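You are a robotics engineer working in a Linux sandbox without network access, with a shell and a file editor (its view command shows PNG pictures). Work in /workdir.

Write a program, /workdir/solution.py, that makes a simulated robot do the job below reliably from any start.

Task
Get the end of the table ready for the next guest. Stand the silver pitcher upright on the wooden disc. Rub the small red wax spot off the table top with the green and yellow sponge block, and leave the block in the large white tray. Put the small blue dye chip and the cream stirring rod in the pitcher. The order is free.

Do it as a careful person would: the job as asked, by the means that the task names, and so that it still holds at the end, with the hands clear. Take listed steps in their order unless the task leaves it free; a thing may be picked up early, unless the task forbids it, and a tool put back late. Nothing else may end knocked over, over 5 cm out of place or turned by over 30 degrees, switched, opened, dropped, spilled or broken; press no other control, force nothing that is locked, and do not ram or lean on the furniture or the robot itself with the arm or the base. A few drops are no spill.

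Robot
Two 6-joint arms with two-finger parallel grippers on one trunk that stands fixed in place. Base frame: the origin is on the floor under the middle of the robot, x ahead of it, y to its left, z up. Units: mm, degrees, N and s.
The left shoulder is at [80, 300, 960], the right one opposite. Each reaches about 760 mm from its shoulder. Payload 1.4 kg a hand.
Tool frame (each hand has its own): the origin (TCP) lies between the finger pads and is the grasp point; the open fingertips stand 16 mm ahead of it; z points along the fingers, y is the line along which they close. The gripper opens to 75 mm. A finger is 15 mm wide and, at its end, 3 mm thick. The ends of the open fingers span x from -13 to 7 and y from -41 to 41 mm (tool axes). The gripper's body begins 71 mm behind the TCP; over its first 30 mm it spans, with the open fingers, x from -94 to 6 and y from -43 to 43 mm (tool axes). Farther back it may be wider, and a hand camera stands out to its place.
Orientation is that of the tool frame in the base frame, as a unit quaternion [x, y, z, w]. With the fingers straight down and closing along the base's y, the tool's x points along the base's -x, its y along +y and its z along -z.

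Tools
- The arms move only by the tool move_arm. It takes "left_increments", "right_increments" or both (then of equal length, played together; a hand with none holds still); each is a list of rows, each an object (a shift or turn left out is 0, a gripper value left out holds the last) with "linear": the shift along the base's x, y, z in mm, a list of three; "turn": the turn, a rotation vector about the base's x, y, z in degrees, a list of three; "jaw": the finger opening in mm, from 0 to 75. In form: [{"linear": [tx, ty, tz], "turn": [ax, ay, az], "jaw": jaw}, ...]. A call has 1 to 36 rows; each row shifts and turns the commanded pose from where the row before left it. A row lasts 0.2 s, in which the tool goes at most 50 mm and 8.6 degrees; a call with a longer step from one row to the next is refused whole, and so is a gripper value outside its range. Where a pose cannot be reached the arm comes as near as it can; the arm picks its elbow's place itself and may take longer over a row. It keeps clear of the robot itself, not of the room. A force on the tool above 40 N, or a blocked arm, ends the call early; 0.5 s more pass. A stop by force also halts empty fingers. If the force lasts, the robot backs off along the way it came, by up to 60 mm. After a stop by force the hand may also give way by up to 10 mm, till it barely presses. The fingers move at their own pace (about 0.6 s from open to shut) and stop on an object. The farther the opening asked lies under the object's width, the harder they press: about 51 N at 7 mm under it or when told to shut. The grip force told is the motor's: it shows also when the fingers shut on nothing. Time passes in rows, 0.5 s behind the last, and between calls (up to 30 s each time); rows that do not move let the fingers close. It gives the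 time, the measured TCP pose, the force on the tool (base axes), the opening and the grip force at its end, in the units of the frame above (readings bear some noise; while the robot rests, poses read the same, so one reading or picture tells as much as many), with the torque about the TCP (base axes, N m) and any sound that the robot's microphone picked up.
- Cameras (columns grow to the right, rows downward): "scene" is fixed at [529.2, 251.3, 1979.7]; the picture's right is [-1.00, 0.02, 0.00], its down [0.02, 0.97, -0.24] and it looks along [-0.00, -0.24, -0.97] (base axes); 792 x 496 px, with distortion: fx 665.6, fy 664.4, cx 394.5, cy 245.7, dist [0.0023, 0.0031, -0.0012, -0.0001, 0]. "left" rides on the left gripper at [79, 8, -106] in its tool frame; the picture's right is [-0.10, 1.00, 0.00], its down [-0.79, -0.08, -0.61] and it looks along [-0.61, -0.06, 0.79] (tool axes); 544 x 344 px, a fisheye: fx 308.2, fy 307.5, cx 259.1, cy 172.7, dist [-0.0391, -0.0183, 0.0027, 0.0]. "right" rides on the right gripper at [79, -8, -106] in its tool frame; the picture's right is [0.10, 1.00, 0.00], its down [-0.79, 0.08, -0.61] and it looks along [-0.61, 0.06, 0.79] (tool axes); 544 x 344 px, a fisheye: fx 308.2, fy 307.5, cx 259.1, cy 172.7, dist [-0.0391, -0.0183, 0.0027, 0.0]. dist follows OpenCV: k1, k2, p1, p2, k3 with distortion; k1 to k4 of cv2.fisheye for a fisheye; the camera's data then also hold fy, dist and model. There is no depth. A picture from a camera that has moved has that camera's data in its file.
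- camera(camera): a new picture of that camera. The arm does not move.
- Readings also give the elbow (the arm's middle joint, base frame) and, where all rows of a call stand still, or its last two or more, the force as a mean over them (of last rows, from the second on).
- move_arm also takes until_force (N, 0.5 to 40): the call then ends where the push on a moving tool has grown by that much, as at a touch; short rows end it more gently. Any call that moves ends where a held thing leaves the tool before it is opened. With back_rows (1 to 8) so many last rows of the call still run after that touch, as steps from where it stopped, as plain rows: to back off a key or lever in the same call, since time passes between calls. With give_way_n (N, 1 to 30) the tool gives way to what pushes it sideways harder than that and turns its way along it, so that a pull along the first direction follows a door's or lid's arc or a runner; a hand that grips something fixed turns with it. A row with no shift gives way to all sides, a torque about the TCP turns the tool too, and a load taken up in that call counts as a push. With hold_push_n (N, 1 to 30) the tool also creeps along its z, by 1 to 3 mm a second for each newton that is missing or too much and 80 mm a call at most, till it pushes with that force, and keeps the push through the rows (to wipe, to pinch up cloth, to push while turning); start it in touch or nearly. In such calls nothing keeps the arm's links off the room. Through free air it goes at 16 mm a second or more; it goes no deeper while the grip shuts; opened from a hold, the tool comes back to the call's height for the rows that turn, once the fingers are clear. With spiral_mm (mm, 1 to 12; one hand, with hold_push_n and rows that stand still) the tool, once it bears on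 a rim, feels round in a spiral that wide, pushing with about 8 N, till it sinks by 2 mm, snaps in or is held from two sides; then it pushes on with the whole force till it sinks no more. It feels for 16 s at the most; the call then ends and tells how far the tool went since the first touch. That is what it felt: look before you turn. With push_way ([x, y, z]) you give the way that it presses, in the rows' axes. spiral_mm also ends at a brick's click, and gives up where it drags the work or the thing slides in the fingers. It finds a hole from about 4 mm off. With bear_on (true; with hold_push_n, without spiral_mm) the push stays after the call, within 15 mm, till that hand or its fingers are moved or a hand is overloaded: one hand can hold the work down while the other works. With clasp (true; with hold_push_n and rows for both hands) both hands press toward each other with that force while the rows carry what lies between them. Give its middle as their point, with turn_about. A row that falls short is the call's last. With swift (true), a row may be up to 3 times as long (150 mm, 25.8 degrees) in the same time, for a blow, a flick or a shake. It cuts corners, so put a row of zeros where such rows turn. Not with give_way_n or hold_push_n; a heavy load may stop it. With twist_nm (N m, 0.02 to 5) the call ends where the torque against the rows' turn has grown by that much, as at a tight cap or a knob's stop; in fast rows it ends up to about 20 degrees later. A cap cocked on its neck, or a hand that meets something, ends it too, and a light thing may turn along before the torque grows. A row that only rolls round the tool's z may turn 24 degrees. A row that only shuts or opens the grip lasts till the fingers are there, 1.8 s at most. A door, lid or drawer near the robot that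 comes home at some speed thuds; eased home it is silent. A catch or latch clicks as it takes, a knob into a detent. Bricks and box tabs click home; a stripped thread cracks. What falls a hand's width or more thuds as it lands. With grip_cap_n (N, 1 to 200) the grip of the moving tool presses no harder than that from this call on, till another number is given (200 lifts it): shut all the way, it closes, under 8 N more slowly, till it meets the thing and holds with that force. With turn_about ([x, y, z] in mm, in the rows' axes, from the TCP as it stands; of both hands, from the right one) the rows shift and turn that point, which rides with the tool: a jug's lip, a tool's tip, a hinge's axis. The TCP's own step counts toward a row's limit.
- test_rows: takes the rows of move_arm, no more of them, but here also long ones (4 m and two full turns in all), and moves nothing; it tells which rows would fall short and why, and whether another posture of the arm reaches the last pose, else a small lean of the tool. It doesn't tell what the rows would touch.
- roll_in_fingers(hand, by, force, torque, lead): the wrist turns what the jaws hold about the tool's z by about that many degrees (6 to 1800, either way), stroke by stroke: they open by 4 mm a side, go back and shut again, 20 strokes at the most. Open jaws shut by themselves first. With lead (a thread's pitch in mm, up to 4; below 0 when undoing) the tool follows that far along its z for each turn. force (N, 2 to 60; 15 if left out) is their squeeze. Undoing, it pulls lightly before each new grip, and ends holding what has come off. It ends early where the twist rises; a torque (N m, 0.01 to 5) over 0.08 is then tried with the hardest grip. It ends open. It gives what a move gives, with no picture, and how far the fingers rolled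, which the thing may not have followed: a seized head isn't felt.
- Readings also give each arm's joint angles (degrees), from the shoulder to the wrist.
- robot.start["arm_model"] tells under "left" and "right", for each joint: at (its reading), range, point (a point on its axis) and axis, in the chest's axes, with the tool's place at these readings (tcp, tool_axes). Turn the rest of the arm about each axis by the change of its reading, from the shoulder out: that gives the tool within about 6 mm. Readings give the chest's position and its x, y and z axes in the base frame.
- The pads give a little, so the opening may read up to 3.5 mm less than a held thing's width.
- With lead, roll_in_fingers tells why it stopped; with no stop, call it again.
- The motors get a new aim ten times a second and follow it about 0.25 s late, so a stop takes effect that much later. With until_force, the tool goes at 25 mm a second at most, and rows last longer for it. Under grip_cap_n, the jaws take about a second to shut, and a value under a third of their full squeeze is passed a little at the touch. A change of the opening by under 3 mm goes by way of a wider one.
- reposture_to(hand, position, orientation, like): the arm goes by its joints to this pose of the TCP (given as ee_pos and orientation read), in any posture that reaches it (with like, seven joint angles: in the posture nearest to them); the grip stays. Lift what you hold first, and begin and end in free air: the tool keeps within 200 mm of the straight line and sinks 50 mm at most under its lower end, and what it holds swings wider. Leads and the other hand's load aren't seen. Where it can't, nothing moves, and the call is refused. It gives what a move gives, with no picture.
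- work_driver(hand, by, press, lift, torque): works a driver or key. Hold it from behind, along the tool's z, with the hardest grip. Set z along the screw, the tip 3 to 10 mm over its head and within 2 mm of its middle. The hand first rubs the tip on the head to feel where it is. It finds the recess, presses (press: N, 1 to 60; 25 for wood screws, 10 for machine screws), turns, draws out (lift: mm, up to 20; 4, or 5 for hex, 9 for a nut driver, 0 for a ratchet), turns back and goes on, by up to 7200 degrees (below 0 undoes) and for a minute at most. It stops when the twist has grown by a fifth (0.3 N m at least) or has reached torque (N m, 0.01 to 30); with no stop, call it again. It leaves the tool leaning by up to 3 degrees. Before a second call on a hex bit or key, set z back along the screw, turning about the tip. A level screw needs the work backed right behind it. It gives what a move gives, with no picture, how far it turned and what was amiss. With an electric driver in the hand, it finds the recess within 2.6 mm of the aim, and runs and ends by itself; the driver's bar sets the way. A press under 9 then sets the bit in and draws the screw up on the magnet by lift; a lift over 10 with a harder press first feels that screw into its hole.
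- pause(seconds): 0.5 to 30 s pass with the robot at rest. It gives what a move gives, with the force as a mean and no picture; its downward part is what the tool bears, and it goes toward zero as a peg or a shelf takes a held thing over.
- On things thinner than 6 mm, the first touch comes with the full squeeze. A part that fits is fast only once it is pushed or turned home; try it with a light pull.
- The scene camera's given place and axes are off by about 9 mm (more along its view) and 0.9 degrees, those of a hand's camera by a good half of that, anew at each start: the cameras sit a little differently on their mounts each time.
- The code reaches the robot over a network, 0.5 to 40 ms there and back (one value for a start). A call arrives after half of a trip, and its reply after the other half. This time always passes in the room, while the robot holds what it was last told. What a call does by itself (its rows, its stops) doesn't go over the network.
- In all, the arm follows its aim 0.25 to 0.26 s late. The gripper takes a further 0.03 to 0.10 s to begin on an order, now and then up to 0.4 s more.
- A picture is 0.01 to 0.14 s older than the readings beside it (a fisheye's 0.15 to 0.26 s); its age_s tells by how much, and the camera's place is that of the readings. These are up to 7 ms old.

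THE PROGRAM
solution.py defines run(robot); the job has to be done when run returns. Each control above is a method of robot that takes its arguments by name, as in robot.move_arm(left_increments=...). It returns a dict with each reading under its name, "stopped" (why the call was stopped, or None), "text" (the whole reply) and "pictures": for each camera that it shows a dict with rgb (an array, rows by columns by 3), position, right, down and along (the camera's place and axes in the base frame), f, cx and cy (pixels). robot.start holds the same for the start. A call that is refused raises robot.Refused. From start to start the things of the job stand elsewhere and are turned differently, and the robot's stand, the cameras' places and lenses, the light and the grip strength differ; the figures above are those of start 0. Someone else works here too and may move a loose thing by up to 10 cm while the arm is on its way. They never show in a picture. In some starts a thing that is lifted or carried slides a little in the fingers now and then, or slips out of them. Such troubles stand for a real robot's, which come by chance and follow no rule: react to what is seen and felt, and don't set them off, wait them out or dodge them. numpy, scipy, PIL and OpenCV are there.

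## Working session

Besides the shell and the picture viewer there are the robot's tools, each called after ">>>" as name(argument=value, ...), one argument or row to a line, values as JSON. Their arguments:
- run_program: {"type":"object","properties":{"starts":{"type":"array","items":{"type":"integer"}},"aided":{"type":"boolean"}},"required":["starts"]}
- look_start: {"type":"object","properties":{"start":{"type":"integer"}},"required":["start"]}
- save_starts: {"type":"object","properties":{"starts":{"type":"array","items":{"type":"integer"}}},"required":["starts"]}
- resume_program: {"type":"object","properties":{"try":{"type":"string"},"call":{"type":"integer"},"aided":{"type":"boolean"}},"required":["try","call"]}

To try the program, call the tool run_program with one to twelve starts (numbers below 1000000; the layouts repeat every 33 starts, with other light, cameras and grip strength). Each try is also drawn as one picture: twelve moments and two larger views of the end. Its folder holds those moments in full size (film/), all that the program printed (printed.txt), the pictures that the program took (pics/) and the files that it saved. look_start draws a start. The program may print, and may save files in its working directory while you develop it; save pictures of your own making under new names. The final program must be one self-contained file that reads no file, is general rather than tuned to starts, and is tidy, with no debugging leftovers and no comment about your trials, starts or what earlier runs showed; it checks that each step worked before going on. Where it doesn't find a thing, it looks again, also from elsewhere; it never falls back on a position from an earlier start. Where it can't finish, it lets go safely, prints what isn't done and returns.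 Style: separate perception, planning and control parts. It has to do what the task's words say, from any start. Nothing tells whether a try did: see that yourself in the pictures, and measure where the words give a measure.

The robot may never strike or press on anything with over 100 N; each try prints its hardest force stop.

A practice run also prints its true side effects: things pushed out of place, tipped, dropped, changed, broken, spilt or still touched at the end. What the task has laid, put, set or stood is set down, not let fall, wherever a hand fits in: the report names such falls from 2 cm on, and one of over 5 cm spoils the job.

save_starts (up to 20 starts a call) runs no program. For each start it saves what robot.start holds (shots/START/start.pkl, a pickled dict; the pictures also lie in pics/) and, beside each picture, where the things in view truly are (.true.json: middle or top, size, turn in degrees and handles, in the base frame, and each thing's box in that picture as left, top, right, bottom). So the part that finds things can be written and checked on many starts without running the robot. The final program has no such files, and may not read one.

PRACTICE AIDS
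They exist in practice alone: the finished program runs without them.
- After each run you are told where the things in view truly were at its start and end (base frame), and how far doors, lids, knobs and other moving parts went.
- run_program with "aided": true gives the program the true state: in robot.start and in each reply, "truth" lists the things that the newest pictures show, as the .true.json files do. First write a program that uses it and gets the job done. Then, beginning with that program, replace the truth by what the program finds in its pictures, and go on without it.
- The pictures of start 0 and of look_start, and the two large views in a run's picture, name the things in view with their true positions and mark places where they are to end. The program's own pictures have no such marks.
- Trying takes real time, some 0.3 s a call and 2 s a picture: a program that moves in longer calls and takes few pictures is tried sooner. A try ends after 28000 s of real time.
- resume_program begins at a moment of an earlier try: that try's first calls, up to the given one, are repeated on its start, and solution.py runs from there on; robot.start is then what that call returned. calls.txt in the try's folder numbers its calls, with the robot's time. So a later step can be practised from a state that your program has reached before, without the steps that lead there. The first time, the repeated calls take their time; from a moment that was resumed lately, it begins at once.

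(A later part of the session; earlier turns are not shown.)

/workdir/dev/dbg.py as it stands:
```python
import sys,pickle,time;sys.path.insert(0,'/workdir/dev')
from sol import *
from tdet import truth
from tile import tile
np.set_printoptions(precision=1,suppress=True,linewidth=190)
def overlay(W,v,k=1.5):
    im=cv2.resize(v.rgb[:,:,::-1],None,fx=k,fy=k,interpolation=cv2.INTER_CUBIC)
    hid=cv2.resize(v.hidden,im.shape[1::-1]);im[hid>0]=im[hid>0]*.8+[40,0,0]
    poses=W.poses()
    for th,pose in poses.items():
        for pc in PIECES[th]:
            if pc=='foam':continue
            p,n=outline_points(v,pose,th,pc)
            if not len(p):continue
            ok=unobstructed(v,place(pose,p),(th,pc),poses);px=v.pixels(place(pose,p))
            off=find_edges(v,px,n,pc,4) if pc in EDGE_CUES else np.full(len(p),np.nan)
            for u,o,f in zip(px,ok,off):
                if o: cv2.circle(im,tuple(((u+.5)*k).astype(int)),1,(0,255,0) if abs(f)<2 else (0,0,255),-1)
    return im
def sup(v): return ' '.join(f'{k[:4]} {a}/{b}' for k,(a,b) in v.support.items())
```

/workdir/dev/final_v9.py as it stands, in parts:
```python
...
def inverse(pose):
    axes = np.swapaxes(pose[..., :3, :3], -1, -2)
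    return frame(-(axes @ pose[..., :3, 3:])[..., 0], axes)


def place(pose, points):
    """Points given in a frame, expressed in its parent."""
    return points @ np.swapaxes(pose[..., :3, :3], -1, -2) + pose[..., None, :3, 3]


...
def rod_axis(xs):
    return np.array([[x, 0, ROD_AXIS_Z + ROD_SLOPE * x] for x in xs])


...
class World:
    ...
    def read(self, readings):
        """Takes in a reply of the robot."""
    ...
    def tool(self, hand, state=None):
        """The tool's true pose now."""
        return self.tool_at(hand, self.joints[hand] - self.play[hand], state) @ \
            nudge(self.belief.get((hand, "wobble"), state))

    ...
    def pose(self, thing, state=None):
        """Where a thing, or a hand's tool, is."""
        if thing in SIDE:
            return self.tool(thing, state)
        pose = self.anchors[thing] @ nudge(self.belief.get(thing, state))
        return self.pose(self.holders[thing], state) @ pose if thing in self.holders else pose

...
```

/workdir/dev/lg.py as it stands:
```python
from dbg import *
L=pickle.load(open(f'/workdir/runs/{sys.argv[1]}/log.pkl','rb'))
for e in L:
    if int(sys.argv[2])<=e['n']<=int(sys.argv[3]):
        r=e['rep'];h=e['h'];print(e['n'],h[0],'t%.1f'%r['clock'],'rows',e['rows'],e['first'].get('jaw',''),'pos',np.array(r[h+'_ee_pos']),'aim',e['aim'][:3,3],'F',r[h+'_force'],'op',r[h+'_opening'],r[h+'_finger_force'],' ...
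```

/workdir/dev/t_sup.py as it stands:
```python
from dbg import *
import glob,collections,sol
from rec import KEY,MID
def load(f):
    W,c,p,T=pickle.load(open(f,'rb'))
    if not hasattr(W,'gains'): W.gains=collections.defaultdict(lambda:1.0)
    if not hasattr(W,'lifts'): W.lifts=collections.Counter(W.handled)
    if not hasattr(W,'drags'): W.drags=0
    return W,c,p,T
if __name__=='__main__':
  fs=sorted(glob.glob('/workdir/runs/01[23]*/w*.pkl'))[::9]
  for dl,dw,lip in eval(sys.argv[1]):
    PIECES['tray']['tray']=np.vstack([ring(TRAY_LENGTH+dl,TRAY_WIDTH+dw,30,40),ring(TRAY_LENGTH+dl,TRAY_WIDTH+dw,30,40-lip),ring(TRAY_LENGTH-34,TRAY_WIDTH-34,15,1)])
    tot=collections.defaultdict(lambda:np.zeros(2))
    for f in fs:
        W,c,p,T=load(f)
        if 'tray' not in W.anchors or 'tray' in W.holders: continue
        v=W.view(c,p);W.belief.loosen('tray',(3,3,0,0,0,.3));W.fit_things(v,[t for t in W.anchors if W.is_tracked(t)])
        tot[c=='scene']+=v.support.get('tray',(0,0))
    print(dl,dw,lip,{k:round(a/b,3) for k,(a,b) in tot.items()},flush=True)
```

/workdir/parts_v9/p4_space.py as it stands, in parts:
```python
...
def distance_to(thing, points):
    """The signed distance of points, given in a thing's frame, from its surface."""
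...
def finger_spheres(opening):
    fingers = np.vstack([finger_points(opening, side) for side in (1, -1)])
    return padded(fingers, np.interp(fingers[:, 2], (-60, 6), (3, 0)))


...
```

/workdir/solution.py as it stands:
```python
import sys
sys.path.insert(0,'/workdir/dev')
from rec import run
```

>>> run_program(
  starts=[52014],
  aided=true,
)

```text
start 52014: the program ran to its end; ended at 626 s after 345 calls; force stops 0; side effects: none; picture: runs/044_start52014/film.png
truly, at the start (base frame, mm): pouring pitcher middle [645.0, -309.0, 960.0], turned 55.0 degrees; large wooden lid middle [752.0, -73.0, 907.0], turned -33.0 degrees; sponge middle [325.0, -204.0, 916.0]; work tray middle [695.0, -419.0, 920.0], turned 45.0 degrees; dye chip middle [604.0, -64.0, 906.0], turned 160.0 degrees; stirring rod middle [640.0, 149.0, 907.0], turned 135.0 degrees
truly, at the end (base frame, mm): pouring pitcher middle [727.0, -79.0, 970.0], turned -169.0 degrees; large wooden lid middle [752.0, -73.0, 907.0], turned -33.0 degrees; sponge middle [620.0, -367.0, 920.0]; work tray middle [695.0, -419.0, 920.0], turned 45.0 degrees; dye chip middle [772.0, -58.0, 924.0], turned 179.0 degrees; stirring rod middle [747.0, -70.0, 984.0], turned 6.0 degrees
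STEP #14 t28 sponge>wax>table 0.4 r/20
STEP #45 t85 pitcher>table 0.1 r/48
STEP #69 t130 sponge>tray 1.3 r/45
STEP #96 t177 pitcher>table 0.0 r/40
STEP #122 t225 chip>pitcher 0.7 r/41
STEP #156 t286 rod>pitcher 4.4 l/38+10
   RECOVER #169 the grip missed
STEP #174 t321 rod>pitcher 7.3 l/61
   RECOVER #187 the grip missed
STEP #192 t356 pitcher>disc 0.0 r/62H
STEP #222 t408 rod>table 8.2 l/48
   RECOVER #242 no place for it is in reach
STEP #258 t471 pitcher>table 0.0 r/62H
STEP #288 t524 rod>pitcher 1.1 r/12
STEP #318 t581 pitcher>disc 0.0 r/62H
The job is done. t=626 cpu 108
```

```bash
cd /workdir; cp dev/final_v9.py solution.py; awk '/STEP #156/,/STEP #192/' runs/044_start52014/full.txt | cut -c1-220; cd dev; python3 lg.py 044_start52014 160 187 | cut -c1-140; cat > b5.py <<'EOF'
from t_sup import *
import re,os
rows=[]
for r in sorted(glob.glob('/workdir/runs/0[234]*_start*')):
    if not os.path.exists(r+'/full.txt') or not os.path.exists(r+'/log.pkl'): continue
    if int(r.split('/')[-1][:3])<28: continue
    L=open(r+'/full.txt').read().split('\n')
    log=pickle.load(open(r+'/log.pkl','rb'))
    for i,l in enumerate(L):
        if l.startswith('STEP') and 'rod>' in l:
            k=None;res=None;err=None
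            for m in L[i+1:]:
                if m.startswith('STEP'): break
                g=re.match(r'  (\d+) #(\d+) ',m)
                if g and err is None: k=int(g[1]);n=int(g[2])
                if 'grip err' in m and err is None: err=m.split('force')[0].strip()[9:]
                if 'held rod' in m and res is None: res=m.split()[2]
                if 'grip missed' in m and res is None: res='MISS'
                if 'slipped' in m and 'RECOVER' in m: res=str(res)+' SLIP'
            if err is None or not os.path.exists(f'{r}/w{k:03d}.pkl'): continue
            W,c,p,T=load(f'{r}/w{k:03d}.pkl')
            h='left' if ' l/' in l else 'right'
            E=[e for e in log if e['n']>n and e['h']==h]
            j=next(j for j,e in enumerate(E) if e['rep'][h+'_opening']<30)
            W.read(dict(E[j-1]['rep'],pictures={}));tool=W.tool(h);rod=W.pose('rod')
            ax=place(inverse(tool)@rod,rod_axis(np.arange(-90,100.)));b=np.argmin(np.abs(ax[:,0]+3))
            roll=np.degrees(np.arcsin(abs(tool[2,1])))
            rows.append((round(roll),r.split('/')[-1][:3]+'_'+r[-5:],int(r.split('start')[-1])%33,' '.join(l.split()[-2:]),res,'x',b-90,'yz',ax[b,1:],[e['rep'][h+'_opening'] for e in E[j:j+3]]))
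for x in sorted(rows,key=lambda x:x[:2]):
    if x[0]>18 or 'MISS' in str(x[4]): print(*x)
print(len(rows))
EOF
timeout 200 python3 b5.py
```

```text
STEP #156 t286 rod>pitcher 4.4 l/38+10
  51 #159 t297 left tabl 33/35 rod 23/30 | pit(5,-1,-0) dis(5,-8,-1) tra(-0,-5,0) rod(8,-6,0) spo(1,-4,0)
  52 #160 t297 scene tabl 115/118 tray 96/96 pitc 43/56 disc 37/37 spon 38/38 rod 51/53 | pit(5,-1,-0) dis(5,-8,-1) tra(-0,-5,0) rod(7,-6,0) spo(1,-4,0)
  53 #162 t299 left tabl 45/48 rod 24/35 | pit(5,-1,-0) dis(5,-9,-1) tra(-0,-6,0) rod(8,-7,0) spo(1,-5,0)
  54 #163 t299 scene tabl 113/116 tray 96/96 pitc 43/56 disc 37/37 spon 38/38 rod 47/49 | pit(5,-1,-0) dis(5,-9,-1) tra(-0,-6,0) rod(8,-7,0) spo(1,-5,0)
     grip err [-0.9 -0.7 -1.3] 0.8 force [-12.7   1.5  -2.1]
With the rod: the grip missed.
   RECOVER #169 the grip missed
  55 #174 t321 scene tabl 115/118 tray 96/96 pitc 41/56 disc 37/37 spon 38/38 rod 7/53 | pit(6,-1,-0) dis(5,-9,-1) tra(-0,-6,0) rod(2,3,0) spo(1,-5,0)
   after: pit(6,-1,-0) dis(5,-9,-1) tra(-0,-6,0) rod(8,-7,-0) spo(1,-5,0) inside {'chip'} wax 0 
STEP #174 t321 rod>pitcher 7.3 l/61
  56 #177 t331 left tabl 30/41 rod 26/32 | pit(5,-0,-0) dis(5,-8,-1) tra(-0,-6,0) rod(8,-6,-0) spo(1,-4,0)
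  57 #178 t331 scene tabl 115/117 tray 96/96 pitc 42/56 disc 37/37 spon 38/38 rod 48/49 | pit(6,-0,-0) dis(5,-8,-1) tra(-0,-6,0) rod(8,-6,-0) spo(1,-4,0)
  58 #180 t334 left tabl 33/51 rod 34/38 | pit(6,-0,-0) dis(5,-8,-1) tra(-0,-6,0) rod(8,-6,-0) spo(1,-4,0)
  59 #181 t334 scene tabl 110/113 tray 96/96 pitc 42/56 disc 37/37 spon 38/38 rod 48/49 | pit(6,-0,-0) dis(5,-8,-1) tra(-0,-6,0) rod(8,-6,-0) spo(1,-4,0)
     grip err [-1.5  0.5 -0.9] 0.2 force [-1.5  0.3  1.7]
With the rod: the grip missed.
   RECOVER #187 the grip missed
  60 #192 t356 scene tabl 114/117 tray 96/96 pitc 42/56 disc 37/37 spon 38/38 rod 12/49 | pit(6,-0,-0) dis(5,-8,-1) tra(-0,-6,0) rod(1,5,-0) spo(1,-4,0)
   after: pit(6,-0,-0) dis(5,-8,-1) tra(-0,-6,0) rod(8,-6,-0) spo(1,-4,0) inside {'chip'} wax 0 
STEP #192 t356 pitcher>disc 0.0 r/62H
161 l t299.1 rows 5  pos [654.6 208.5 956.4] aim [ 624.4  213.4 1002. ] F [-7.7, 1.0, -1.5] op 37.0 0.0 lean 36.2 
164 l t301.9 rows 7  pos [667.8 200.7 935.8] aim [657.6 206.3 952.4] F [-6.6, 1.4, -0.5] op 37.0 0.1 lean 35.3 
165 l t303.8 rows 7  pos [686.5 197.5 931.2] aim [670.3 198.6 932.2] F [7.1, 0.8, 5.8] op 36.9 0.0 lean 37.2 
166 l t305.3 rows 5  pos [682.3 198.3 921.3] aim [683.  195.1 914.1] F [-12.7, 1.5, -2.1] op 37.0 0.1 lean 36.6 
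167 l t308.8 rows 4  pos [682.6 197.8 914.3] aim [681.7 194.7 916.5] F [-6.8, 0.5, -1.3] op 0.1 26.9 lean 36.5 
168 l t310.1 rows 4  pos [682.6 197.7 914.4] aim [681.6 196.5 914.1] F [-6.6, 0.9, -0.9] op 0.1 26.8 lean 36.5 
169 l t311.4 rows 4  pos [682.6 197.7 914.5] aim [681.6 196.5 914.1] F [-6.3, 0.8, -1.6] op 0.1 26.3 lean 36.5 
170 l t312.6 rows 3  pos [682.6 197.7 914.5] aim [681.6 196.5 914.1] F [-6.0, 0.5, -1.3] op 0.1 26.6 lean 36.5 
171 l t314.1 rows 4  pos [689.4 194.3 922. ] aim [681.6 196.5 914.1] F [2.7, 0.4, 1.5] op 42.3 0.1 lean 38.7 
172 l t316.8 rows 11  pos [674.1 196.5 953.4] aim [681.9 195.8 908.5] F [5.5, -0.7, 0.1] op 42.1 0.0 lean 37.4 
173 l t321.2 rows 19  pos [ 300.8  448.  1098.6] aim [672.9 196.9 965.6] F [3.0, 0.5, 2.1] op 42.1 0.1 lean 24.9 
175 l t327.2 rows 4  pos [ 300.8  447.1 1097.4] aim [ 295.9  448.4 1097.1] F [1.7, 1.5, 2.9] op 37.0 0.2 lean 24.7 
176 l t331.2 rows 17  pos [639.4 223.8 977.8] aim [ 300.9  447.9 1096.4] F [-7.0, -1.1, -0.9] op 37.0 0.0 lean 58.9 
179 l t333.7 rows 5  pos [675.4 200.5 938.9] aim [643.6 220.2 977.3] F [-6.9, -0.2, 0.4] op 37.0 0.0 lean 59.6 
182 l t336.6 rows 7  pos [692.3 188.1 928. ] aim [677.7 198.4 934.7] F [-7.8, 0.5, 0.6] op 37.0 0.2 lean 59.6 
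183 l t338.5 rows 7  pos [707.4 177.1 918.6] aim [692.5 185.2 922. ] F [-8.8, -0.1, 0.3] op 37.0 0.0 lean 59.4 
184 l t339.8 rows 4  pos [707.5 176.7 918.3] aim [706.8 172.1 910.1] F [-1.5, 0.3, 1.7] op 37.0 0.1 lean 59.6 
185 l t343.5 rows 5  pos [707.3 175.5 917.9] aim [704.7 170.8 903.7] F [-0.8, -0.5, 1.0] op 0.0 8.7 lean 59.3 
186 l t344.8 rows 4  pos [707.3 175.5 917.9] aim [706.3 172.8 914.1] F [0.5, 1.3, -0.4] op 0.0 8.2 lean 59.3 
187 l t346.1 rows 4  pos [707.2 175.4 917.8] aim [706.3 172.8 914.1] F [0.5, 0.0, -0.3] op 0.0 8.6 lean 59.3 
0 029_42028 19 3.8 l/48 MISS x 69 yz [-0.8 13.9] [0.0, 0.0, 41.8]
12 029_42028 19 2.4 l/38 MISS x 72 yz [ 1.1 13.7] [0.2, 0.2, 42.0]
12 029_42028 19 3.3 l/38 MISS x 73 yz [-0.1 11.8] [0.1, 0.1, 41.6]
12 029_42028 19 4.1 l/38 MISS x 71 yz [ 0.1 13.6] [0.1, 0.1, 41.6]
36 028_42013 4 2.6 l/38 14.8 x 77 yz [ 0.9 11.5] [14.8, 14.8, 14.8]
36 029_42025 16 1.7 l/38 15.0 x 77 yz [-0.2  4.6] [15.0, 15.0, 15.0]
36 029_42027 18 2.1 l/38+10 15.0 x 76 yz [-1.   2.7] [15.0, 15.0, 15.0]
36 032_42033 24 2.2 l/38 14.8 x 76 yz [-0.4  2.1] [14.8, 14.8, 14.8]
36 032_42039 30 1.5 l/38 14.8 x 76 yz [0.5 3.5] [14.8, 14.8, 14.8]
36 032_42046 4 1.9 l/38 15.1 x 78 yz [-0.6  2.2] [15.1, 15.1, 15.1]
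36 032_42055 13 2.2 l/38 15.0 x 77 yz [0.9 5.1] [15.0, 15.0, 15.0]
36 032_42060 18 2.5 l/38 15.1 x 77 yz [-0.4  3.1] [15.1, 15.1, 15.1]
36 032_42062 20 3.4 l/38+10 14.6 x 78 yz [-0.8  3.1] [14.6, 14.6, 14.6]
36 034_50011 16 2.1 l/38 15.3 x 76 yz [0.6 4. ] [15.3, 15.3, 15.3]
36 036_50011 16 2.1 l/38 14.8 x 76 yz [-0.2  5.1] [15.8, 15.8, 14.8]
36 036_51001 16 2.1 l/38 15.3 x 77 yz [0.6 5.3] [15.6, 15.6, 15.3]
36 036_51003 18 3.0 l/38+10 15.2 x 75 yz [1.  5.1] [15.5, 15.5, 15.2]
36 036_51005 20 3.4 l/38+10 14.8 x 78 yz [-0.1  5.3] [15.5, 15.5, 14.8]
36 036_51009 24 2.2 l/38 15.0 x 75 yz [1. 4.] [15.4, 15.4, 15.0]
36 037_51015 30 2.5 l/38 15.2 x 76 yz [-1.   2.6] [15.4, 15.4, 15.2]
36 037_51022 4 3.1 l/38 14.7 x 75 yz [-0.9  1.5] [15.2, 15.2, 14.7]
36 038_51031 13 3.0 l/38 14.9 x 76 yz [0.3 3.1] [15.9, 15.9, 14.9]
36 038_51034 16 2.0 l/38 14.8 x 78 yz [-1.4  3.1] [15.7, 15.7, 14.8]
36 039_51034 16 2.2 l/38 14.9 x 78 yz [-0.2  4.8] [15.5, 15.5, 14.9]
36 040_51034 16 2.2 l/38 15.1 x 76 yz [1.2 4.2] [15.7, 15.7, 15.1]
36 041_51088 4 1.6 l/38 15.0 x 76 yz [0.6 4.4] [15.5, 15.5, 15.0]
36 041_51100 16 1.0 l/38 15.1 x 77 yz [0.  2.9] [15.4, 15.4, 15.1]
36 041_51121 4 2.2 l/38 15.2 x 75 yz [-0.2  5. ] [15.4, 15.4, 15.2]
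36 041_51133 16 1.8 l/38 14.9 x 78 yz [-0.5  3.7] [15.7, 15.7, 14.9]
36 041_51154 4 2.5 l/38 15.0 x 76 yz [-0.7  3.8] [15.8, 15.8, 15.0]
36 041_51166 16 1.9 l/38 15.2 x 76 yz [1.7 4.1] [15.8, 15.8, 15.2]
37 028_42022 13 2.8 l/38 14.8 x 78 yz [ 1.3 10.2] [14.8, 14.8, 14.8]
37 029_42015 6 3.1 l/38+10 13.0 x 75 yz [4.7 6.3] [13.0, 13.0, 13.0]
37 029_42029 20 2.7 l/38+10 15.1 x 77 yz [1.5 3.5] [15.1, 15.1, 15.1]
37 032_42015 6 2.8 l/38+10 14.8 x 71 yz [3.4 6.8] [13.7, 24.5, 24.5]
37 032_42048 6 3.7 l/38+10 14.7 x 78 yz [3.5 5.3] [14.7, 14.7, 14.7]
37 032_42058 16 2.0 l/38 15.2 x 78 yz [0.5 2.8] [15.2, 15.2, 15.2]
37 032_42081 6 4.6 l/38+10 14.8 x 78 yz [3.  6.5] [14.8, 14.8, 14.8]
37 038_51024 6 3.3 l/38+10 14.9 x 80 yz [3. 4.] [15.8, 15.8, 14.9]
37 044_52014 6 4.4 l/38+10 MISS x 77 yz [1.8 6.5] [0.1, 0.1, 0.1]
48 028_42015 6 1.2 l/49 MISS x 75 yz [-0.1 10.6] [0.0, 0.0, 41.8]
48 028_42015 6 1.8 l/49 MISS x 76 yz [ 1.7 10.4] [0.0, 0.0, 41.9]
49 028_42015 6 11.0 l/52+10 MISS x 70 yz [ 6.3 15.5] [0.2, 0.2, 42.0]
60 044_52014 6 7.3 l/61 MISS x 77 yz [1.4 5.5] [0.0, 0.0, 0.0]
92
```

```bash
cd /workdir/dev; grep -n "ROD_HALF, \|^FINGER\|^ROD" ../parts/p0_base.py; grep -n "def finger_spheres" -A10 ../parts/p4_space.py; cat > b6.py <<'EOF'
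from t_sup import *
import re,os
for r in ['044_start52014','038_start51024','032_start42081','032_start42048','036_start51005','036_start51003','041_start51100','041_start51121','038_start51031']:
    r='/workdir/runs/'+r
    L=open(r+'/full.txt').read().split('\n')
    log=pickle.load(open(r+'/log.pkl','rb'))
    i=next(i for i,l in enumerate(L) if l.startswith('STEP') and 'rod>' in l)
    for m in L[i+1:]:
        g=re.match(r'  (\d+) #(\d+) ',m)
        if g: k=int(g[1]);n=int(g[2])
        if 'grip err' in m: break
    W,c,p,T=load(f'{r}/w{k:03d}.pkl');h='left'
    E=[e for e in log if e['n']>n and e['h']==h]
    j=next(j for j,e in enumerate(E) if e['rep'][h+'_opening']<30)
    rod=W.pose('rod');tab=W.pose('table')
    print(r[-14:],L[i][-14:],'rod in table',(inverse(tab)@rod)[:3,3])
    for e in E[:j+1]:
        W.read(dict(e['rep'],pictures={}));tool=W.tool(h);g=inverse(rod)@tool
        s=finger_spheres(e['rep'][h+'_opening']);q=place(inverse(tab)@tool,s[:,:3]);dd=distance_to('table',q)-s[:,3]
        dr=distance_to('rod',place(g,s[:,:3]))-s[:,3]
        print('    ',e['n'],'tcp',g[:3,3],'z',g[:3,2].round(2)*100,'xx %.1f'%g[0,0],'gap table %.1f rod %.1f'%(dd.min(),dr.min()),'F',e['rep'][h+'_force'],'op',e['rep'][h+'_opening'])
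EOF
timeout 100 python3 b6.py; python3 - <<'EOF'
import cv2,numpy as np
a=[cv2.imread(f'/workdir/runs/044_start52014/{n}.jpg') for n in ('o053_left','o058_left')]
cv2.imwrite('/workdir/view/t.png',np.hstack(a))
EOF
```

```text
122:FINGERS_DOWN = np.diag([-1.0, 1.0, -1.0])
127:FINGERTIP = 16.0
229:ROD_HALF, ROD_NECK, ROD_THIN, ROD_THICK, ROD_AXIS_Z, ROD_SLOPE = 90.0, 33.0, 4.0, 8.0, 7.0, 0.033
250:    "rod": {"shaft": rod_piece((-ROD_HALF, 3 - ROD_HALF, ROD_NECK), (2, ROD_THIN, ROD_THIN)),
257:FINGER_Z = np.array([16.0, 8.0, 0.0, -10.0, -20.0, -30.0, -40.0, -50.0, -65.0])
258:FINGER_BACK = np.array([-9.0, -15.0, -22.0, -31.0, -40.0, -51.0, -67.0, -96.0, -97.0])
259:FINGER_THICKNESS = np.array([3.0, 4.5, 6.0, 8.0, 12.0, 16.0, 20.0, 25.0, 26.0])
260:FINGER_FRONT = 6.0
274:FINGER = np.vstack([finger_section(z) for z in (16, 11, 6, 0, -6, -12, -19, -26, -34, -42, -50, -60)])
89:def finger_spheres(opening):
90-    fingers = np.vstack([finger_points(opening, side) for side in (1, -1)])
91-    return padded(fingers, np.interp(fingers[:, 2], (-60, 6), (3, 0)))
92-
93-
94-def carried_spheres(world, hand):
95-    """The spheres of a hand and of all that rides with it, in its tool's frame."""
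96-    spheres = [HAND_BODY, finger_spheres(world.opening(hand))]
97-    for thing in world.riding_with(hand):
98-        relative = inverse(world.tool(hand)) @ world.pose(thing)
99-        spheres.append(padded(place(relative, BODIES[thing][:, :3]), BODIES[thing][:, 3]))
044_start52014 er 4.4 l/38+10 rod in table [ 46.3 229.2   0.6]
     164 tcp [66.8 15.2 30.2] z [ 21. -57. -79.] xx -1.0 gap table 4.5 rod 12.6 F [-6.6, 1.4, -0.5] op 37.0
     165 tcp [74.4 -1.9 25.3] z [ 22. -59. -77.] xx -1.0 gap table 9.6 rod -0.6 F [7.1, 0.8, 5.8] op 36.9
     166 tcp [71.9  2.2 13.6] z [ 21. -58. -78.] xx -1.0 gap table 1.7 rod 9.8 F [-12.7, 1.5, -2.1] op 37.0
     167 tcp [71.8  2.   7.2] z [ 21. -58. -79.] xx -1.0 gap table 5.4 rod -5.4 F [-6.8, 0.5, -1.3] op 0.1
038_start51024 er 3.3 l/38+10 rod in table [ 44.9 230.5   0.2]
     161 tcp [66.8 16.3 30.3] z [ 21. -57. -79.] xx -1.0 gap table 4.3 rod 12.0 F [-7.0, 0.7, -1.2] op 36.8
     162 tcp [74.1  2.  18.6] z [ 21. -58. -79.] xx -1.0 gap table 6.0 rod 6.6 F [-2.0, 1.1, 2.4] op 36.8
     163 tcp [75.3  0.4 11.9] z [ 22. -58. -78.] xx -1.0 gap table 4.1 rod 9.0 F [-2.9, 0.9, 1.4] op 36.8
     164 tcp [75.3  0.3 12.1] z [ 22. -58. -78.] xx -1.0 gap table 4.1 rod 8.7 F [-1.2, 1.7, -0.2] op 36.8
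     165 tcp [76.2 -0.6 14.1] z [ 22. -58. -78.] xx -1.0 gap table 5.8 rod 6.9 F [-2.8, 2.3, -0.5] op 36.8
     166 tcp [74.1  0.5 12.4] z [ 22. -58. -79.] xx -1.0 gap table 7.7 rod -1.6 F [1.2, 1.7, 0.6] op 15.8
032_start42081 er 4.6 l/38+10 rod in table [ 45.7 230.2   0.2]
     165 tcp [64.7 17.3 29.4] z [ 20. -57. -80.] xx -1.0 gap table 3.4 rod 11.0 F [-7.3, 0.2, -0.4] op 36.9
     166 tcp [67.3 13.6 30.7] z [ 21. -58. -79.] xx -1.0 gap table 4.9 rod 10.7 F [-0.2, -0.4, 0.0] op 36.9
     167 tcp [73.8  0.  14.7] z [ 22. -58. -79.] xx -1.0 gap table 4.1 rod 7.2 F [8.6, -0.7, 1.4] op 36.7
     168 tcp [73.8  0.4 14.1] z [ 22. -58. -79.] xx -1.0 gap table 3.6 rod 8.1 F [1.0, 0.0, -0.2] op 37.4
     169 tcp [73.   1.7 13.3] z [ 22. -58. -78.] xx -1.0 gap table 2.2 rod 9.7 F [-5.4, 1.1, -1.5] op 37.4
     170 tcp [73.4  1.  15.9] z [ 22. -58. -78.] xx -1.0 gap table 4.6 rod 7.3 F [-2.9, 1.1, -0.3] op 36.8
     171 tcp [71.9  3.4 13.7] z [ 21. -57. -79.] xx -1.0 gap table 6.5 rod -0.9 F [2.7, 0.5, 0.2] op 14.8
032_start42048 er 3.7 l/38+10 rod in table [ 45.7 230.2   0.2]
     157 tcp [66.3 15.8 30.1] z [ 21. -58. -79.] xx -1.0 gap table 4.0 rod 12.3 F [-7.6, 0.4, -1.2] op 36.7
     158 tcp [73.4  1.3 16.2] z [ 22. -58. -78.] xx -1.0 gap table 4.3 rod 7.3 F [-3.9, 1.3, 0.7] op 36.7
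     159 tcp [73.9 -0.7 15.9] z [ 22. -58. -78.] xx -1.0 gap table 4.9 rod 6.0 F [-0.9, 0.6, 1.4] op 36.7
     160 tcp [73.4  0.2 11.9] z [ 22. -58. -79.] xx -1.0 gap table 2.0 rod 8.7 F [1.2, -0.2, 1.1] op 36.8
     161 tcp [73.2  0.5 13.4] z [ 22. -58. -78.] xx -1.0 gap table 2.4 rod 8.3 F [0.2, 0.6, 0.0] op 36.9
     162 tcp [71.7  1.8 13.1] z [ 21. -58. -79.] xx -1.0 gap table 6.0 rod -1.2 F [-1.6, 0.5, -0.2] op 14.7
036_start51005 er 3.4 l/38+10 rod in table [ 46.9 229.9   0.1]
     118 tcp [66.9 15.6 30.8] z [ 21. -57. -79.] xx -1.0 gap table 4.6 rod 12.8 F [-8.3, 0.6, -1.0] op 36.9
     119 tcp [71.5  2.7 15.3] z [ 22. -58. -79.] xx -1.0 gap table 1.7 rod 9.0 F [-8.1, 0.4, -0.5] op 36.9
     120 tcp [73.4 -1.2 14.5] z [ 22. -58. -79.] xx -1.0 gap table 3.4 rod 6.3 F [-3.9, 0.9, 0.5] op 36.9
     121 tcp [73.4 -1.1 11.4] z [ 22. -58. -78.] xx -1.0 gap table 2.0 rod 8.0 F [7.4, 0.4, 1.6] op 36.8
     122 tcp [72.7 -0.  12.6] z [ 22. -58. -79.] xx -1.0 gap table 1.5 rod 8.1 F [-4.4, -0.2, -0.7] op 36.8
     123 tcp [71.7  1.7 10.4] z [ 21. -57. -79.] xx -1.0 gap table 4.0 rod -1.1 F [-4.6, 0.5, -0.3] op 15.5
036_start51003 er 3.0 l/38+10 rod in table [ 44.8 229.7   0.6]
     176 tcp [68.4 14.5 33.2] z [ 21. -58. -79.] xx -1.0 gap table 7.7 rod 11.5 F [-8.4, 0.5, -1.1] op 37.1
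     177 tcp [68.2 14.2 33.1] z [ 21. -58. -79.] xx -1.0 gap table 7.6 rod 11.1 F [-1.3, 0.2, 1.3] op 37.1
     178 tcp [66.3 15.3 26.9] z [ 21. -57. -79.] xx -1.0 gap table 1.2 rod 9.7 F [-1.9, 0.5, 0.9] op 37.1
     179 tcp [66.6 14.8 28.1] z [ 21. -57. -79.] xx -1.0 gap table 2.4 rod 11.0 F [-3.7, 0.4, -1.3] op 37.1
     180 tcp [72.6  0.9 16.5] z [ 21. -58. -79.] xx -1.0 gap table 3.4 rod 7.0 F [-8.0, 2.2, -0.8] op 37.1
     181 tcp [73.5 -0.6 12.1] z [ 21. -58. -78.] xx -1.0 gap table 2.2 rod 8.1 F [-7.5, 0.2, -0.6] op 37.1
     182 tcp [72.9  0.5 14.4] z [ 21. -58. -79.] xx -1.0 gap table 3.2 rod 7.9 F [-4.7, 1.0, -1.0] op 37.1
     183 tcp [72.1  1.7 12.6] z [ 21. -58. -79.] xx -1.0 gap table 1.3 rod 9.7 F [8.2, -0.6, 1.0] op 36.9
     184 tcp [70.9  3.6 10.7] z [ 21. -57. -79.] xx -1.0 gap table 3.3 rod -2.5 F [-4.8, 0.8, -0.5] op 15.5
041_start51100 tcher 1.0 l/38 rod in table [ 45.7 229.8   0.5]
     137 tcp [69.  14.2 33.3] z [ 21. -58. -79.] xx -1.0 gap table 8.0 rod 11.1 F [-6.9, 0.6, -1.5] op 36.9
     138 tcp [68.2 14.3 28.5] z [ 21. -58. -79.] xx -1.0 gap table 3.4 rod 11.7 F [-1.1, 0.7, 0.1] op 36.9
     139 tcp [72.2  2.3 16.9] z [ 21. -58. -79.] xx -1.0 gap table 3.1 rod 7.7 F [-7.4, 1.2, -1.4] op 36.9
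     140 tcp [72.   1.2 17.5] z [ 21. -58. -79.] xx -1.0 gap table 3.4 rod 6.5 F [-1.7, 0.8, 0.6] op 36.9
     141 tcp [72.6  0.1 15.6] z [ 22. -58. -78.] xx -1.0 gap table 3.5 rod 6.9 F [2.7, -0.2, 3.1] op 36.9
     142 tcp [72.9 -0.3 12.9] z [ 21. -58. -78.] xx -1.0 gap table 2.1 rod 7.8 F [-7.8, 0.7, -0.3] op 36.9
     143 tcp [72.2  0.9 11.6] z [ 21. -58. -79.] xx -1.0 gap table 5.3 rod -1.2 F [-4.6, 1.3, -0.5] op 15.4
041_start51121 tcher 2.2 l/38 rod in table [ 46.8 230.8   0.4]
     166 tcp [67.6 14.6 32.6] z [ 21. -58. -79.] xx -1.0 gap table 7.2 rod 11.5 F [-6.6, 0.6, -0.3] op 36.7
     167 tcp [66.8 13.5 30.5] z [ 21. -58. -79.] xx -1.0 gap table 5.0 rod 10.6 F [1.6, -0.2, 1.6] op 36.7
     168 tcp [73.   2.2 14.5] z [ 21. -58. -79.] xx -1.0 gap table 3.7 rod 9.0 F [-8.7, 0.9, -0.7] op 36.7
     169 tcp [73.3  1.5 14.3] z [ 21. -57. -79.] xx -1.0 gap table 3.8 rod 8.8 F [1.2, 0.5, 1.1] op 36.9
     170 tcp [73.5  1.2 11.8] z [ 21. -58. -79.] xx -1.0 gap table 2.6 rod 9.6 F [10.1, 0.6, 1.3] op 36.9
     171 tcp [72.4  1.  12.6] z [ 21. -58. -79.] xx -1.0 gap table 2.0 rod 9.1 F [-3.5, 0.8, -1.6] op 36.9
     172 tcp [71.3  2.9 10.6] z [ 21. -57. -79.] xx -1.0 gap table 4.5 rod -1.9 F [-0.2, 0.0, 0.0] op 15.4
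038_start51031 tcher 3.0 l/38 rod in table [ 47.  229.6   0.2]
     145 tcp [67.1 15.9 31.9] z [ 21. -58. -79.] xx -1.0 gap table 5.7 rod 13.1 F [-9.5, -0.3, -1.1] op 37.3
     146 tcp [65.4 14.4 32.6] z [ 21. -58. -79.] xx -1.0 gap table 6.4 rod 11.5 F [-7.8, 1.9, -1.6] op 37.3
     147 tcp [64.8 15.6 26.8] z [ 21. -57. -79.] xx -1.0 gap table 0.6 rod 9.7 F [-1.2, 0.5, 1.8] op 37.3
     148 tcp [65.7 13.4 31.1] z [ 21. -58. -79.] xx -1.0 gap table 4.9 rod 10.7 F [-7.7, 0.7, -1.7] op 37.3
     149 tcp [71.3  4.3 14.6] z [ 21. -57. -79.] xx -1.0 gap table 1.1 rod 10.2 F [-7.9, 1.3, -0.9] op 37.3
     150 tcp [72.5  0.3 15.8] z [ 21. -58. -78.] xx -1.0 gap table 3.1 rod 7.1 F [-4.1, 0.9, -0.4] op 37.3
     151 tcp [72.6  0.7 11.9] z [ 22. -58. -79.] xx -1.0 gap table 0.8 rod 9.4 F [8.0, 1.3, 2.4] op 37.2
     152 tcp [72.6  0.7 12. ] z [ 22. -58. -79.] xx -1.0 gap table 0.8 rod 9.3 F [3.2, -0.2, 0.0] op 37.2
     153 tcp [71.   1.3  9.4] z [ 21. -57. -79.] xx -1.0 gap table 2.9 rod -1.3 F [7.8, 0.0, 1.4] op 15.9
```

View /workdir/view/t.png

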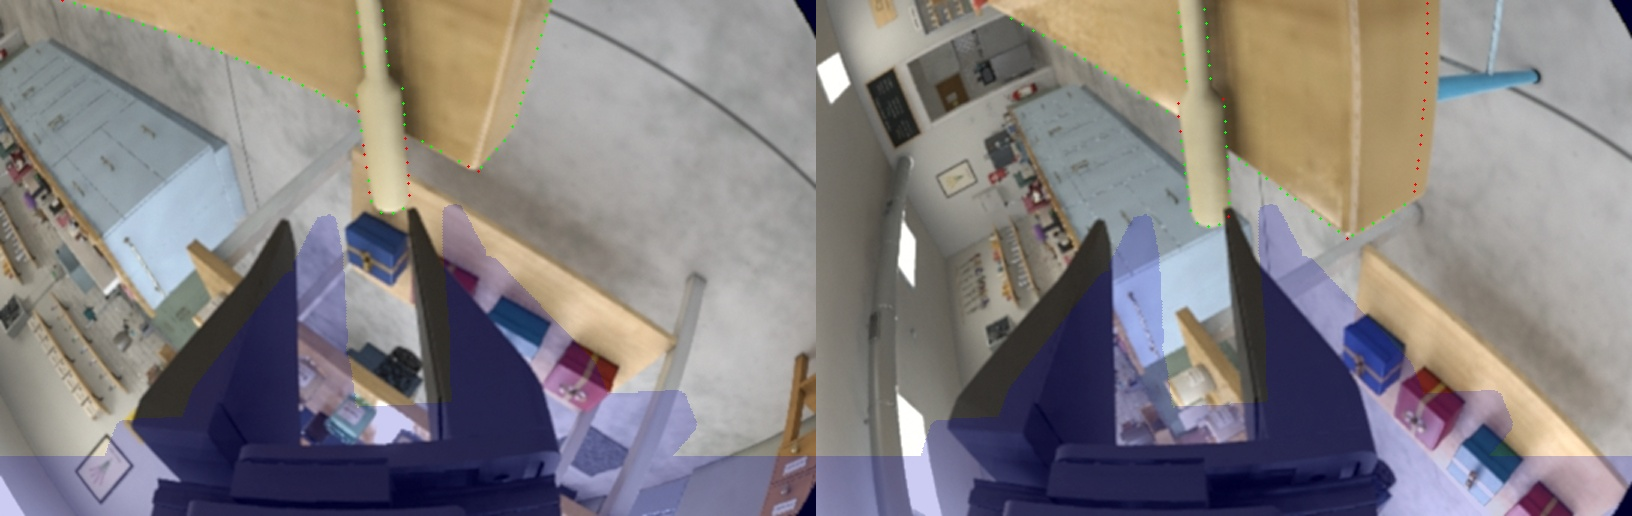

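```bash
cd /workdir/dev; grep -n "mount" ../parts/*.py | cut -c1-170; grep -n "def fit_mount" -A42 ../parts/p3_world.py; cat > b7.py <<'EOF'
from t_sup import *
import os
o=[]
for r in sorted(glob.glob('/workdir/runs/0[34]*_start*')):
    fs=sorted(glob.glob(r+'/w*.pkl'))
    if not fs: continue
    W,c,p,T=load(fs[0])
    for h in SIDE:
        k=[x for x in W.belief.index if h in str(x) and 'mount' in str(x)] if hasattr(W.belief,'index') else []
        o.append((r[-14:],int(r[-5:])%33,h,[W.belief.get(x) for x in k]))
print(vars(W.belief).keys())
for x in o[-6:]: print(x)
EOF
timeout 100 python3 b7.py; python3 - <<'EOF'
import cv2,numpy as np
a=[cv2.imread(f'/workdir/runs/{n}/pics/000_left.png') for n in ('044_start52014','038_start51024','032_start42081')]
cv2.imwrite('/workdir/view/t.png',np.hstack(a))
EOF
```

```text
../parts/p3_world.py:45:            for group, sigma in (("joints", JOINT_SIGMA), ("base", BASE_SIGMA), ("mount", MOUNT_SIGMA),
../parts/p3_world.py:56:        self.mounts = {hand: inverse(self.told[hand]) @ View(readings["pictures"][hand]).given for hand in SIDE}
../parts/p3_world.py:166:        return self.tool(camera, state) @ self.mounts[camera] @ nudge(self.belief.get((camera, "mount"), state))
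../parts/p3_world.py:214:    def fit_mount(self, hand, picture):
../parts/p3_world.py:215:        """Finds how a hand's camera sits on its mount, from the open fingers in its picture."""
../parts/p5_plan.py:423:        foot, mount = self.poses["pitcher"][:3, 3], self.world.mounts[hand]
../parts/p5_plan.py:427:        tools = aimed_tool(hand, eyes, pitch, roll, swing) @ frame(-mount[:3, 3])
../parts/p5_plan.py:428:        right, down, along = place(inverse(tools @ mount), foot[None])[:, 0].T
../parts/p7_job.py:89:            world.fit_mount(hand, self.robot.start["pictures"][hand])
214:    def fit_mount(self, hand, picture):
215-        """Finds how a hand's camera sits on its mount, from the open fingers in its picture."""
216-        view = self.view(hand, picture)
217-        for reach in (28, 10):
218-            self.fit(view, lambda state: [finger_outline(view, hand, self.tool(hand, state))], self.belief.mean,
219-                     {hand: reach})
220-
221-    def fit_things(self, view, things):
222-        """Fits the belief to the outlines of some things."""
223-        def expected(state):
224-            return outlines(view, {thing: self.pose(thing, state) for thing in self.anchors}, things)
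225-
226-        def score(states):
227-            relative = self.relative_poses(view, [o.thing for o in first], states)
228-            return sum(o.likeness(relative[o.thing]) for o in first)
229-
230-        view.pose = self.camera_pose(view.camera, view)
231-        first, state = expected(self.belief.mean), self.belief.mean
232-        doubt = {thing: self.doubt_in_pixels(view, thing) for thing in things}
233-        if first and max(doubt[o.thing] for o in first) > 12:
234-            state = self.belief.most_likely(score, self.random)
235-        self.fit(view, expected, state, {thing: min(doubt[thing], 16) for thing in things})
236-        view.support = self.support(view)
237-
238-    def is_tracked(self, thing):
239-        """Glass, a squeezed sponge, and what is half hidden in the fingers or the pitcher show no sure outline."""
240-        if thing in self.holders:
241-            return self.holders[thing] in SIDE and thing in ("pitcher", "rod")
242-        return thing != "jar"
243-
244-    def track(self, view):
245-        """Refines the belief by a picture; view.support tells how much of each outline was found."""
246-        things = [thing for thing in self.anchors if self.is_tracked(thing)]
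247-        for thing in things:
248-            creep = (0.5, 0.5, 0, 0, 0, 0.1 if thing in ("table", "tray") else 0.5)
249-            self.belief.loosen(thing, np.divide(SLIDE_SIGMA, 7) if thing in self.holders else creep)
250-        before = self.belief.mean, self.belief.covariance
251-        self.fit_things(view, things)
252-        if view.camera in SIDE and self.agreement(view) < 0.5:
253-            self.belief.mean, self.belief.covariance = before[0], before[1].copy()
254-            self.belief.loosen((view.camera, "wobble"), np.multiply(WOBBLE_SIGMA, 4))
255-            self.fit_things(view, things)
256-        present = [thing for thing in things if not self.is_absent(view, thing)]
dict_keys(['slots', 'mean', 'covariance'])
('041_start51154', 4, 'left', [])
('041_start51154', 4, 'right', [])
('041_start51166', 16, 'left', [])
('041_start51166', 16, 'right', [])
('044_start52014', 6, 'left', [])
('044_start52014', 6, 'right', [])
```

View /workdir/view/t.png

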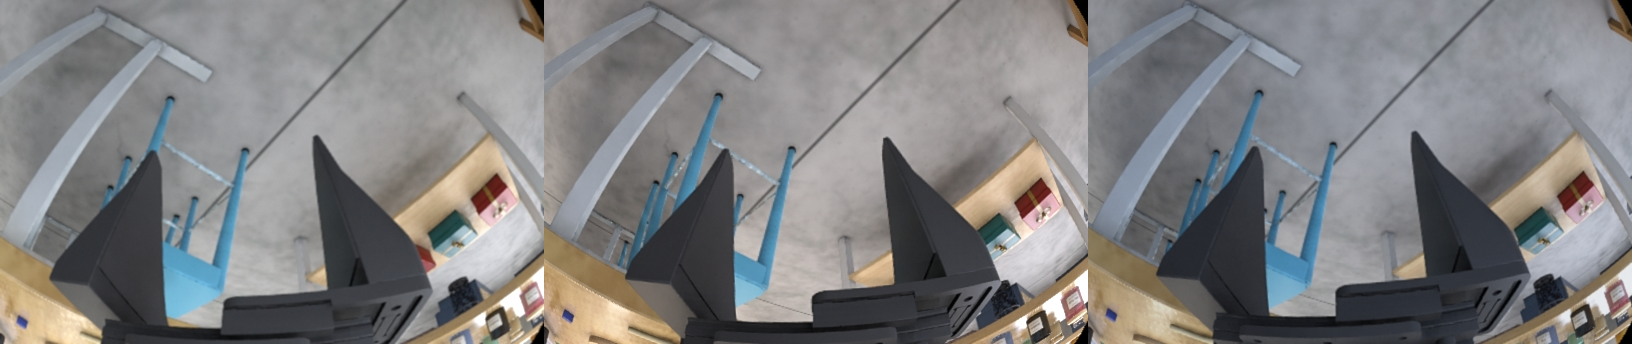

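```bash
cd /workdir/dev; grep -n "MOUNT_SIGMA =" ../parts/*.py; grep -n "def most_likely" -A22 ../parts/p2_fit.py; grep -n "def likeness" -A16 ../parts/p2_fit.py; grep -n "def finger_outline" -A16 ../parts/*.py | cut -d- -f3-; sed -n 160,213p ../parts/p3_world.py; cat off.py | head -20
```

```text
../parts/p3_world.py:7:MOUNT_SIGMA = (4, 4, 4, 0.4, 0.4, 0.4)
229:    def most_likely(self, score, random):
230-        """A state that scores well, found by drawing from the belief and then ever closer to the best draw."""
231-        best, root = self.mean, np.linalg.cholesky(self.covariance)
232-        whitened = np.zeros(len(best))
233-        for scale, count in ((1.3, 1200), (0.5, 400), (0.25, 300)):
234-            draws = whitened + scale * random.standard_normal((count, len(best))) * (np.arange(count) > 0)[:, None]
235-            states = self.mean + draws @ root.T
236-            index = np.argmax(score(states))
237-            best, whitened = states[index], draws[index]
238-        return best
239-
240-    def solve(self, misfits, start, width, weights):
241-        """The robust fit of this belief and some measurements: (mean, covariance)."""
242-        state, prior = start.copy(), np.linalg.inv(self.covariance)
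243-        for _ in range(4):
244-            error, slopes = self.linearise(misfits, state)
245-            weight = weights / width ** 2 / (1 + (error / (1.5 * width)) ** 2) ** 2
246-            information = prior + (slopes * weight) @ slopes.T
247-            state += np.linalg.solve(information, prior @ (self.mean - state) - slopes @ (weight * error))
248-        return state, np.linalg.inv(information)
249-
250-
251-def nudge(values):
145:    def likeness(self, relative):
146-        """How well the outline lies on edges, for poses of the thing in the camera's frame."""
147-        def drop(cue):
148-            image = cv2.GaussianBlur(self.view.cues[cue], (0, 0), 2.0)
149-            inner, outer = (self.view.sample(image, pixels + step * self.normals) for step in (-4, 4))
150-            return inner - outer
151-
152-        pixels = self.view.lens(place(relative, self.points))
153-        return np.clip(edge_strength(self.piece, drop) / 2, 0, 1).mean(-1) * np.sqrt(self.expected)
154-
155-    def seek(self, reach):
156-        """Keeps the points that have an edge within reach, in pixels."""
157-        offsets = find_edges(self.view, self.pixels, self.normals, self.piece, reach)
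158-        found = np.isfinite(offsets)
159-        self.points, self.normals, self.noise = self.points[found], self.normals[found], self.noise[found]
160-        self.targets = self.pixels[found] + offsets[found, None] * self.normals
161-        self.width = np.hypot(self.noise, (reach - 3) / 3)
../parts/p2_fit.py:181:def finger_outline(view, hand, tool):
    """The outline of a hand's open fingers in the picture of its own camera."""
    chains = [np.array(c, float) if hand == "right" else np.multiply(c, [1, -1, 1])[::-1] for c in FINGER_OUTLINE]
    points, direction = (np.vstack(part) for part in zip(*(subdivide(view, tool, chain, 8) for chain in chains)))
    return Outline(view, tool, hand, "fingers", points, picture_normals(view, tool, points, direction))


class Belief:
    """A Gaussian estimate of named groups of numbers."""

    def __init__(self):
        self.slots, self.mean, self.covariance = {}, np.zeros(0), np.zeros((0, 0))

    def reset(self, name, sigma):
        """Starts a group anew at zero, unrelated to the others."""
        if name not in self.slots:
            self.slots[name] = slice(len(self.mean), len(self.mean) + len(sigma))

    # ---- the pictures

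    def camera_pose(self, camera, view, state=None):
        if camera == "scene":
            return view.given @ nudge(self.belief.get("scene", state))
        return self.tool(camera, state) @ self.mounts[camera] @ nudge(self.belief.get((camera, "mount"), state))

    def view(self, camera, picture):
        """A picture placed by the present estimate, with the robot marked in it."""
        view = View(picture, self.gains[camera])
        view.camera, view.support = camera, {}
        view.pose = self.camera_pose(camera, view)
        for hand in SIDE if camera == "scene" else [camera]:
            tool, margin = self.tool(hand), 4
            for side in (1, -1):
                points = finger_points(self.opening(hand), side)
                view.hide(place(tool, points[points[:, 2] >= -10]), margin - 1)
                view.hide(place(tool, points[points[:, 2] <= -10]), margin)
            view.hide(place(tool, box((-94, 6), (-62, 62), (-62, -70))), margin)
            if camera == "scene":
                view.hide(place(tool, np.vstack([PALM, MOTORS])), margin)
                view.hide(place(tool, CAMERA_ARM), margin)
                centres, radii = arm_spheres(hand, self.joints[hand])
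                discs = centres[:, None] + radii[:, None, None] * circle(1.0, 0, 12)
                for pair in zip(discs, discs[1:]):
                    view.hide(np.vstack(pair), margin)
        if camera != "scene":
            view.hidden[int(0.885 * len(view.hidden)):] = 1
            view.hidden[view.rgb.max(2) < 4] = 1
        return view

    def relative_poses(self, view, names, state=None):
        """Where some things or hands are in a camera's frame."""
        to_camera = inverse(self.camera_pose(view.camera, view, state))
        return {name: to_camera @ self.pose(name, state) for name in set(names)}

    def fit(self, view, expected, state, reach):
        """Fits the belief to edges that are sought ever closer to the outlines expected of a state."""
        def misfits(states):
            relative = self.relative_poses(view, [e.thing for e in edges], states)
            return np.concatenate([e.misfit(relative[e.thing]) for e in edges], -1)

        for share in (1, 0.6, 0.35, 0.2, 0):
            view.pose = self.camera_pose(view.camera, view, state)
            edges = [outline.seek(int(max(3, share * reach[outline.thing]))) for outline in expected(state)]
            if not sum(len(e.points) for e in edges):
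                break
            state, covariance = self.belief.solve(misfits, state, np.concatenate([e.width for e in edges]),
                                                  np.concatenate([e.weight for e in edges]))
        else:
            self.belief.mean, self.belief.covariance = state, covariance
        view.pose = self.camera_pose(view.camera, view)

from dbg import *
import json
def world(s):
    d=pickle.load(open(f'/workdir/shots/{s}/start.pkl','rb'));T=truth(json.load(open(f'/workdir/shots/{s}/pics/000_scene.true.json'))['things'])
    T['table']=T['table']@standing(1,27,0);T['rod']=T['rod']@standing(0,0,0,1.5)
    if 'jar' not in T:
        p=(inverse(T['tray'])@T['pitcher'])[:2,3];T['jar']=T['tray']@standing(-120*np.sign(p[0]),-50*np.sign(p[1]),4)
    W=World(d)
    for k in T: W.put(k,T[k],resting(1,1))
    for h in SIDE: W.joints[h]=joints_for(h,aimed_tool(h,[300,450*SIDE[h],1100],25))
    return W
```

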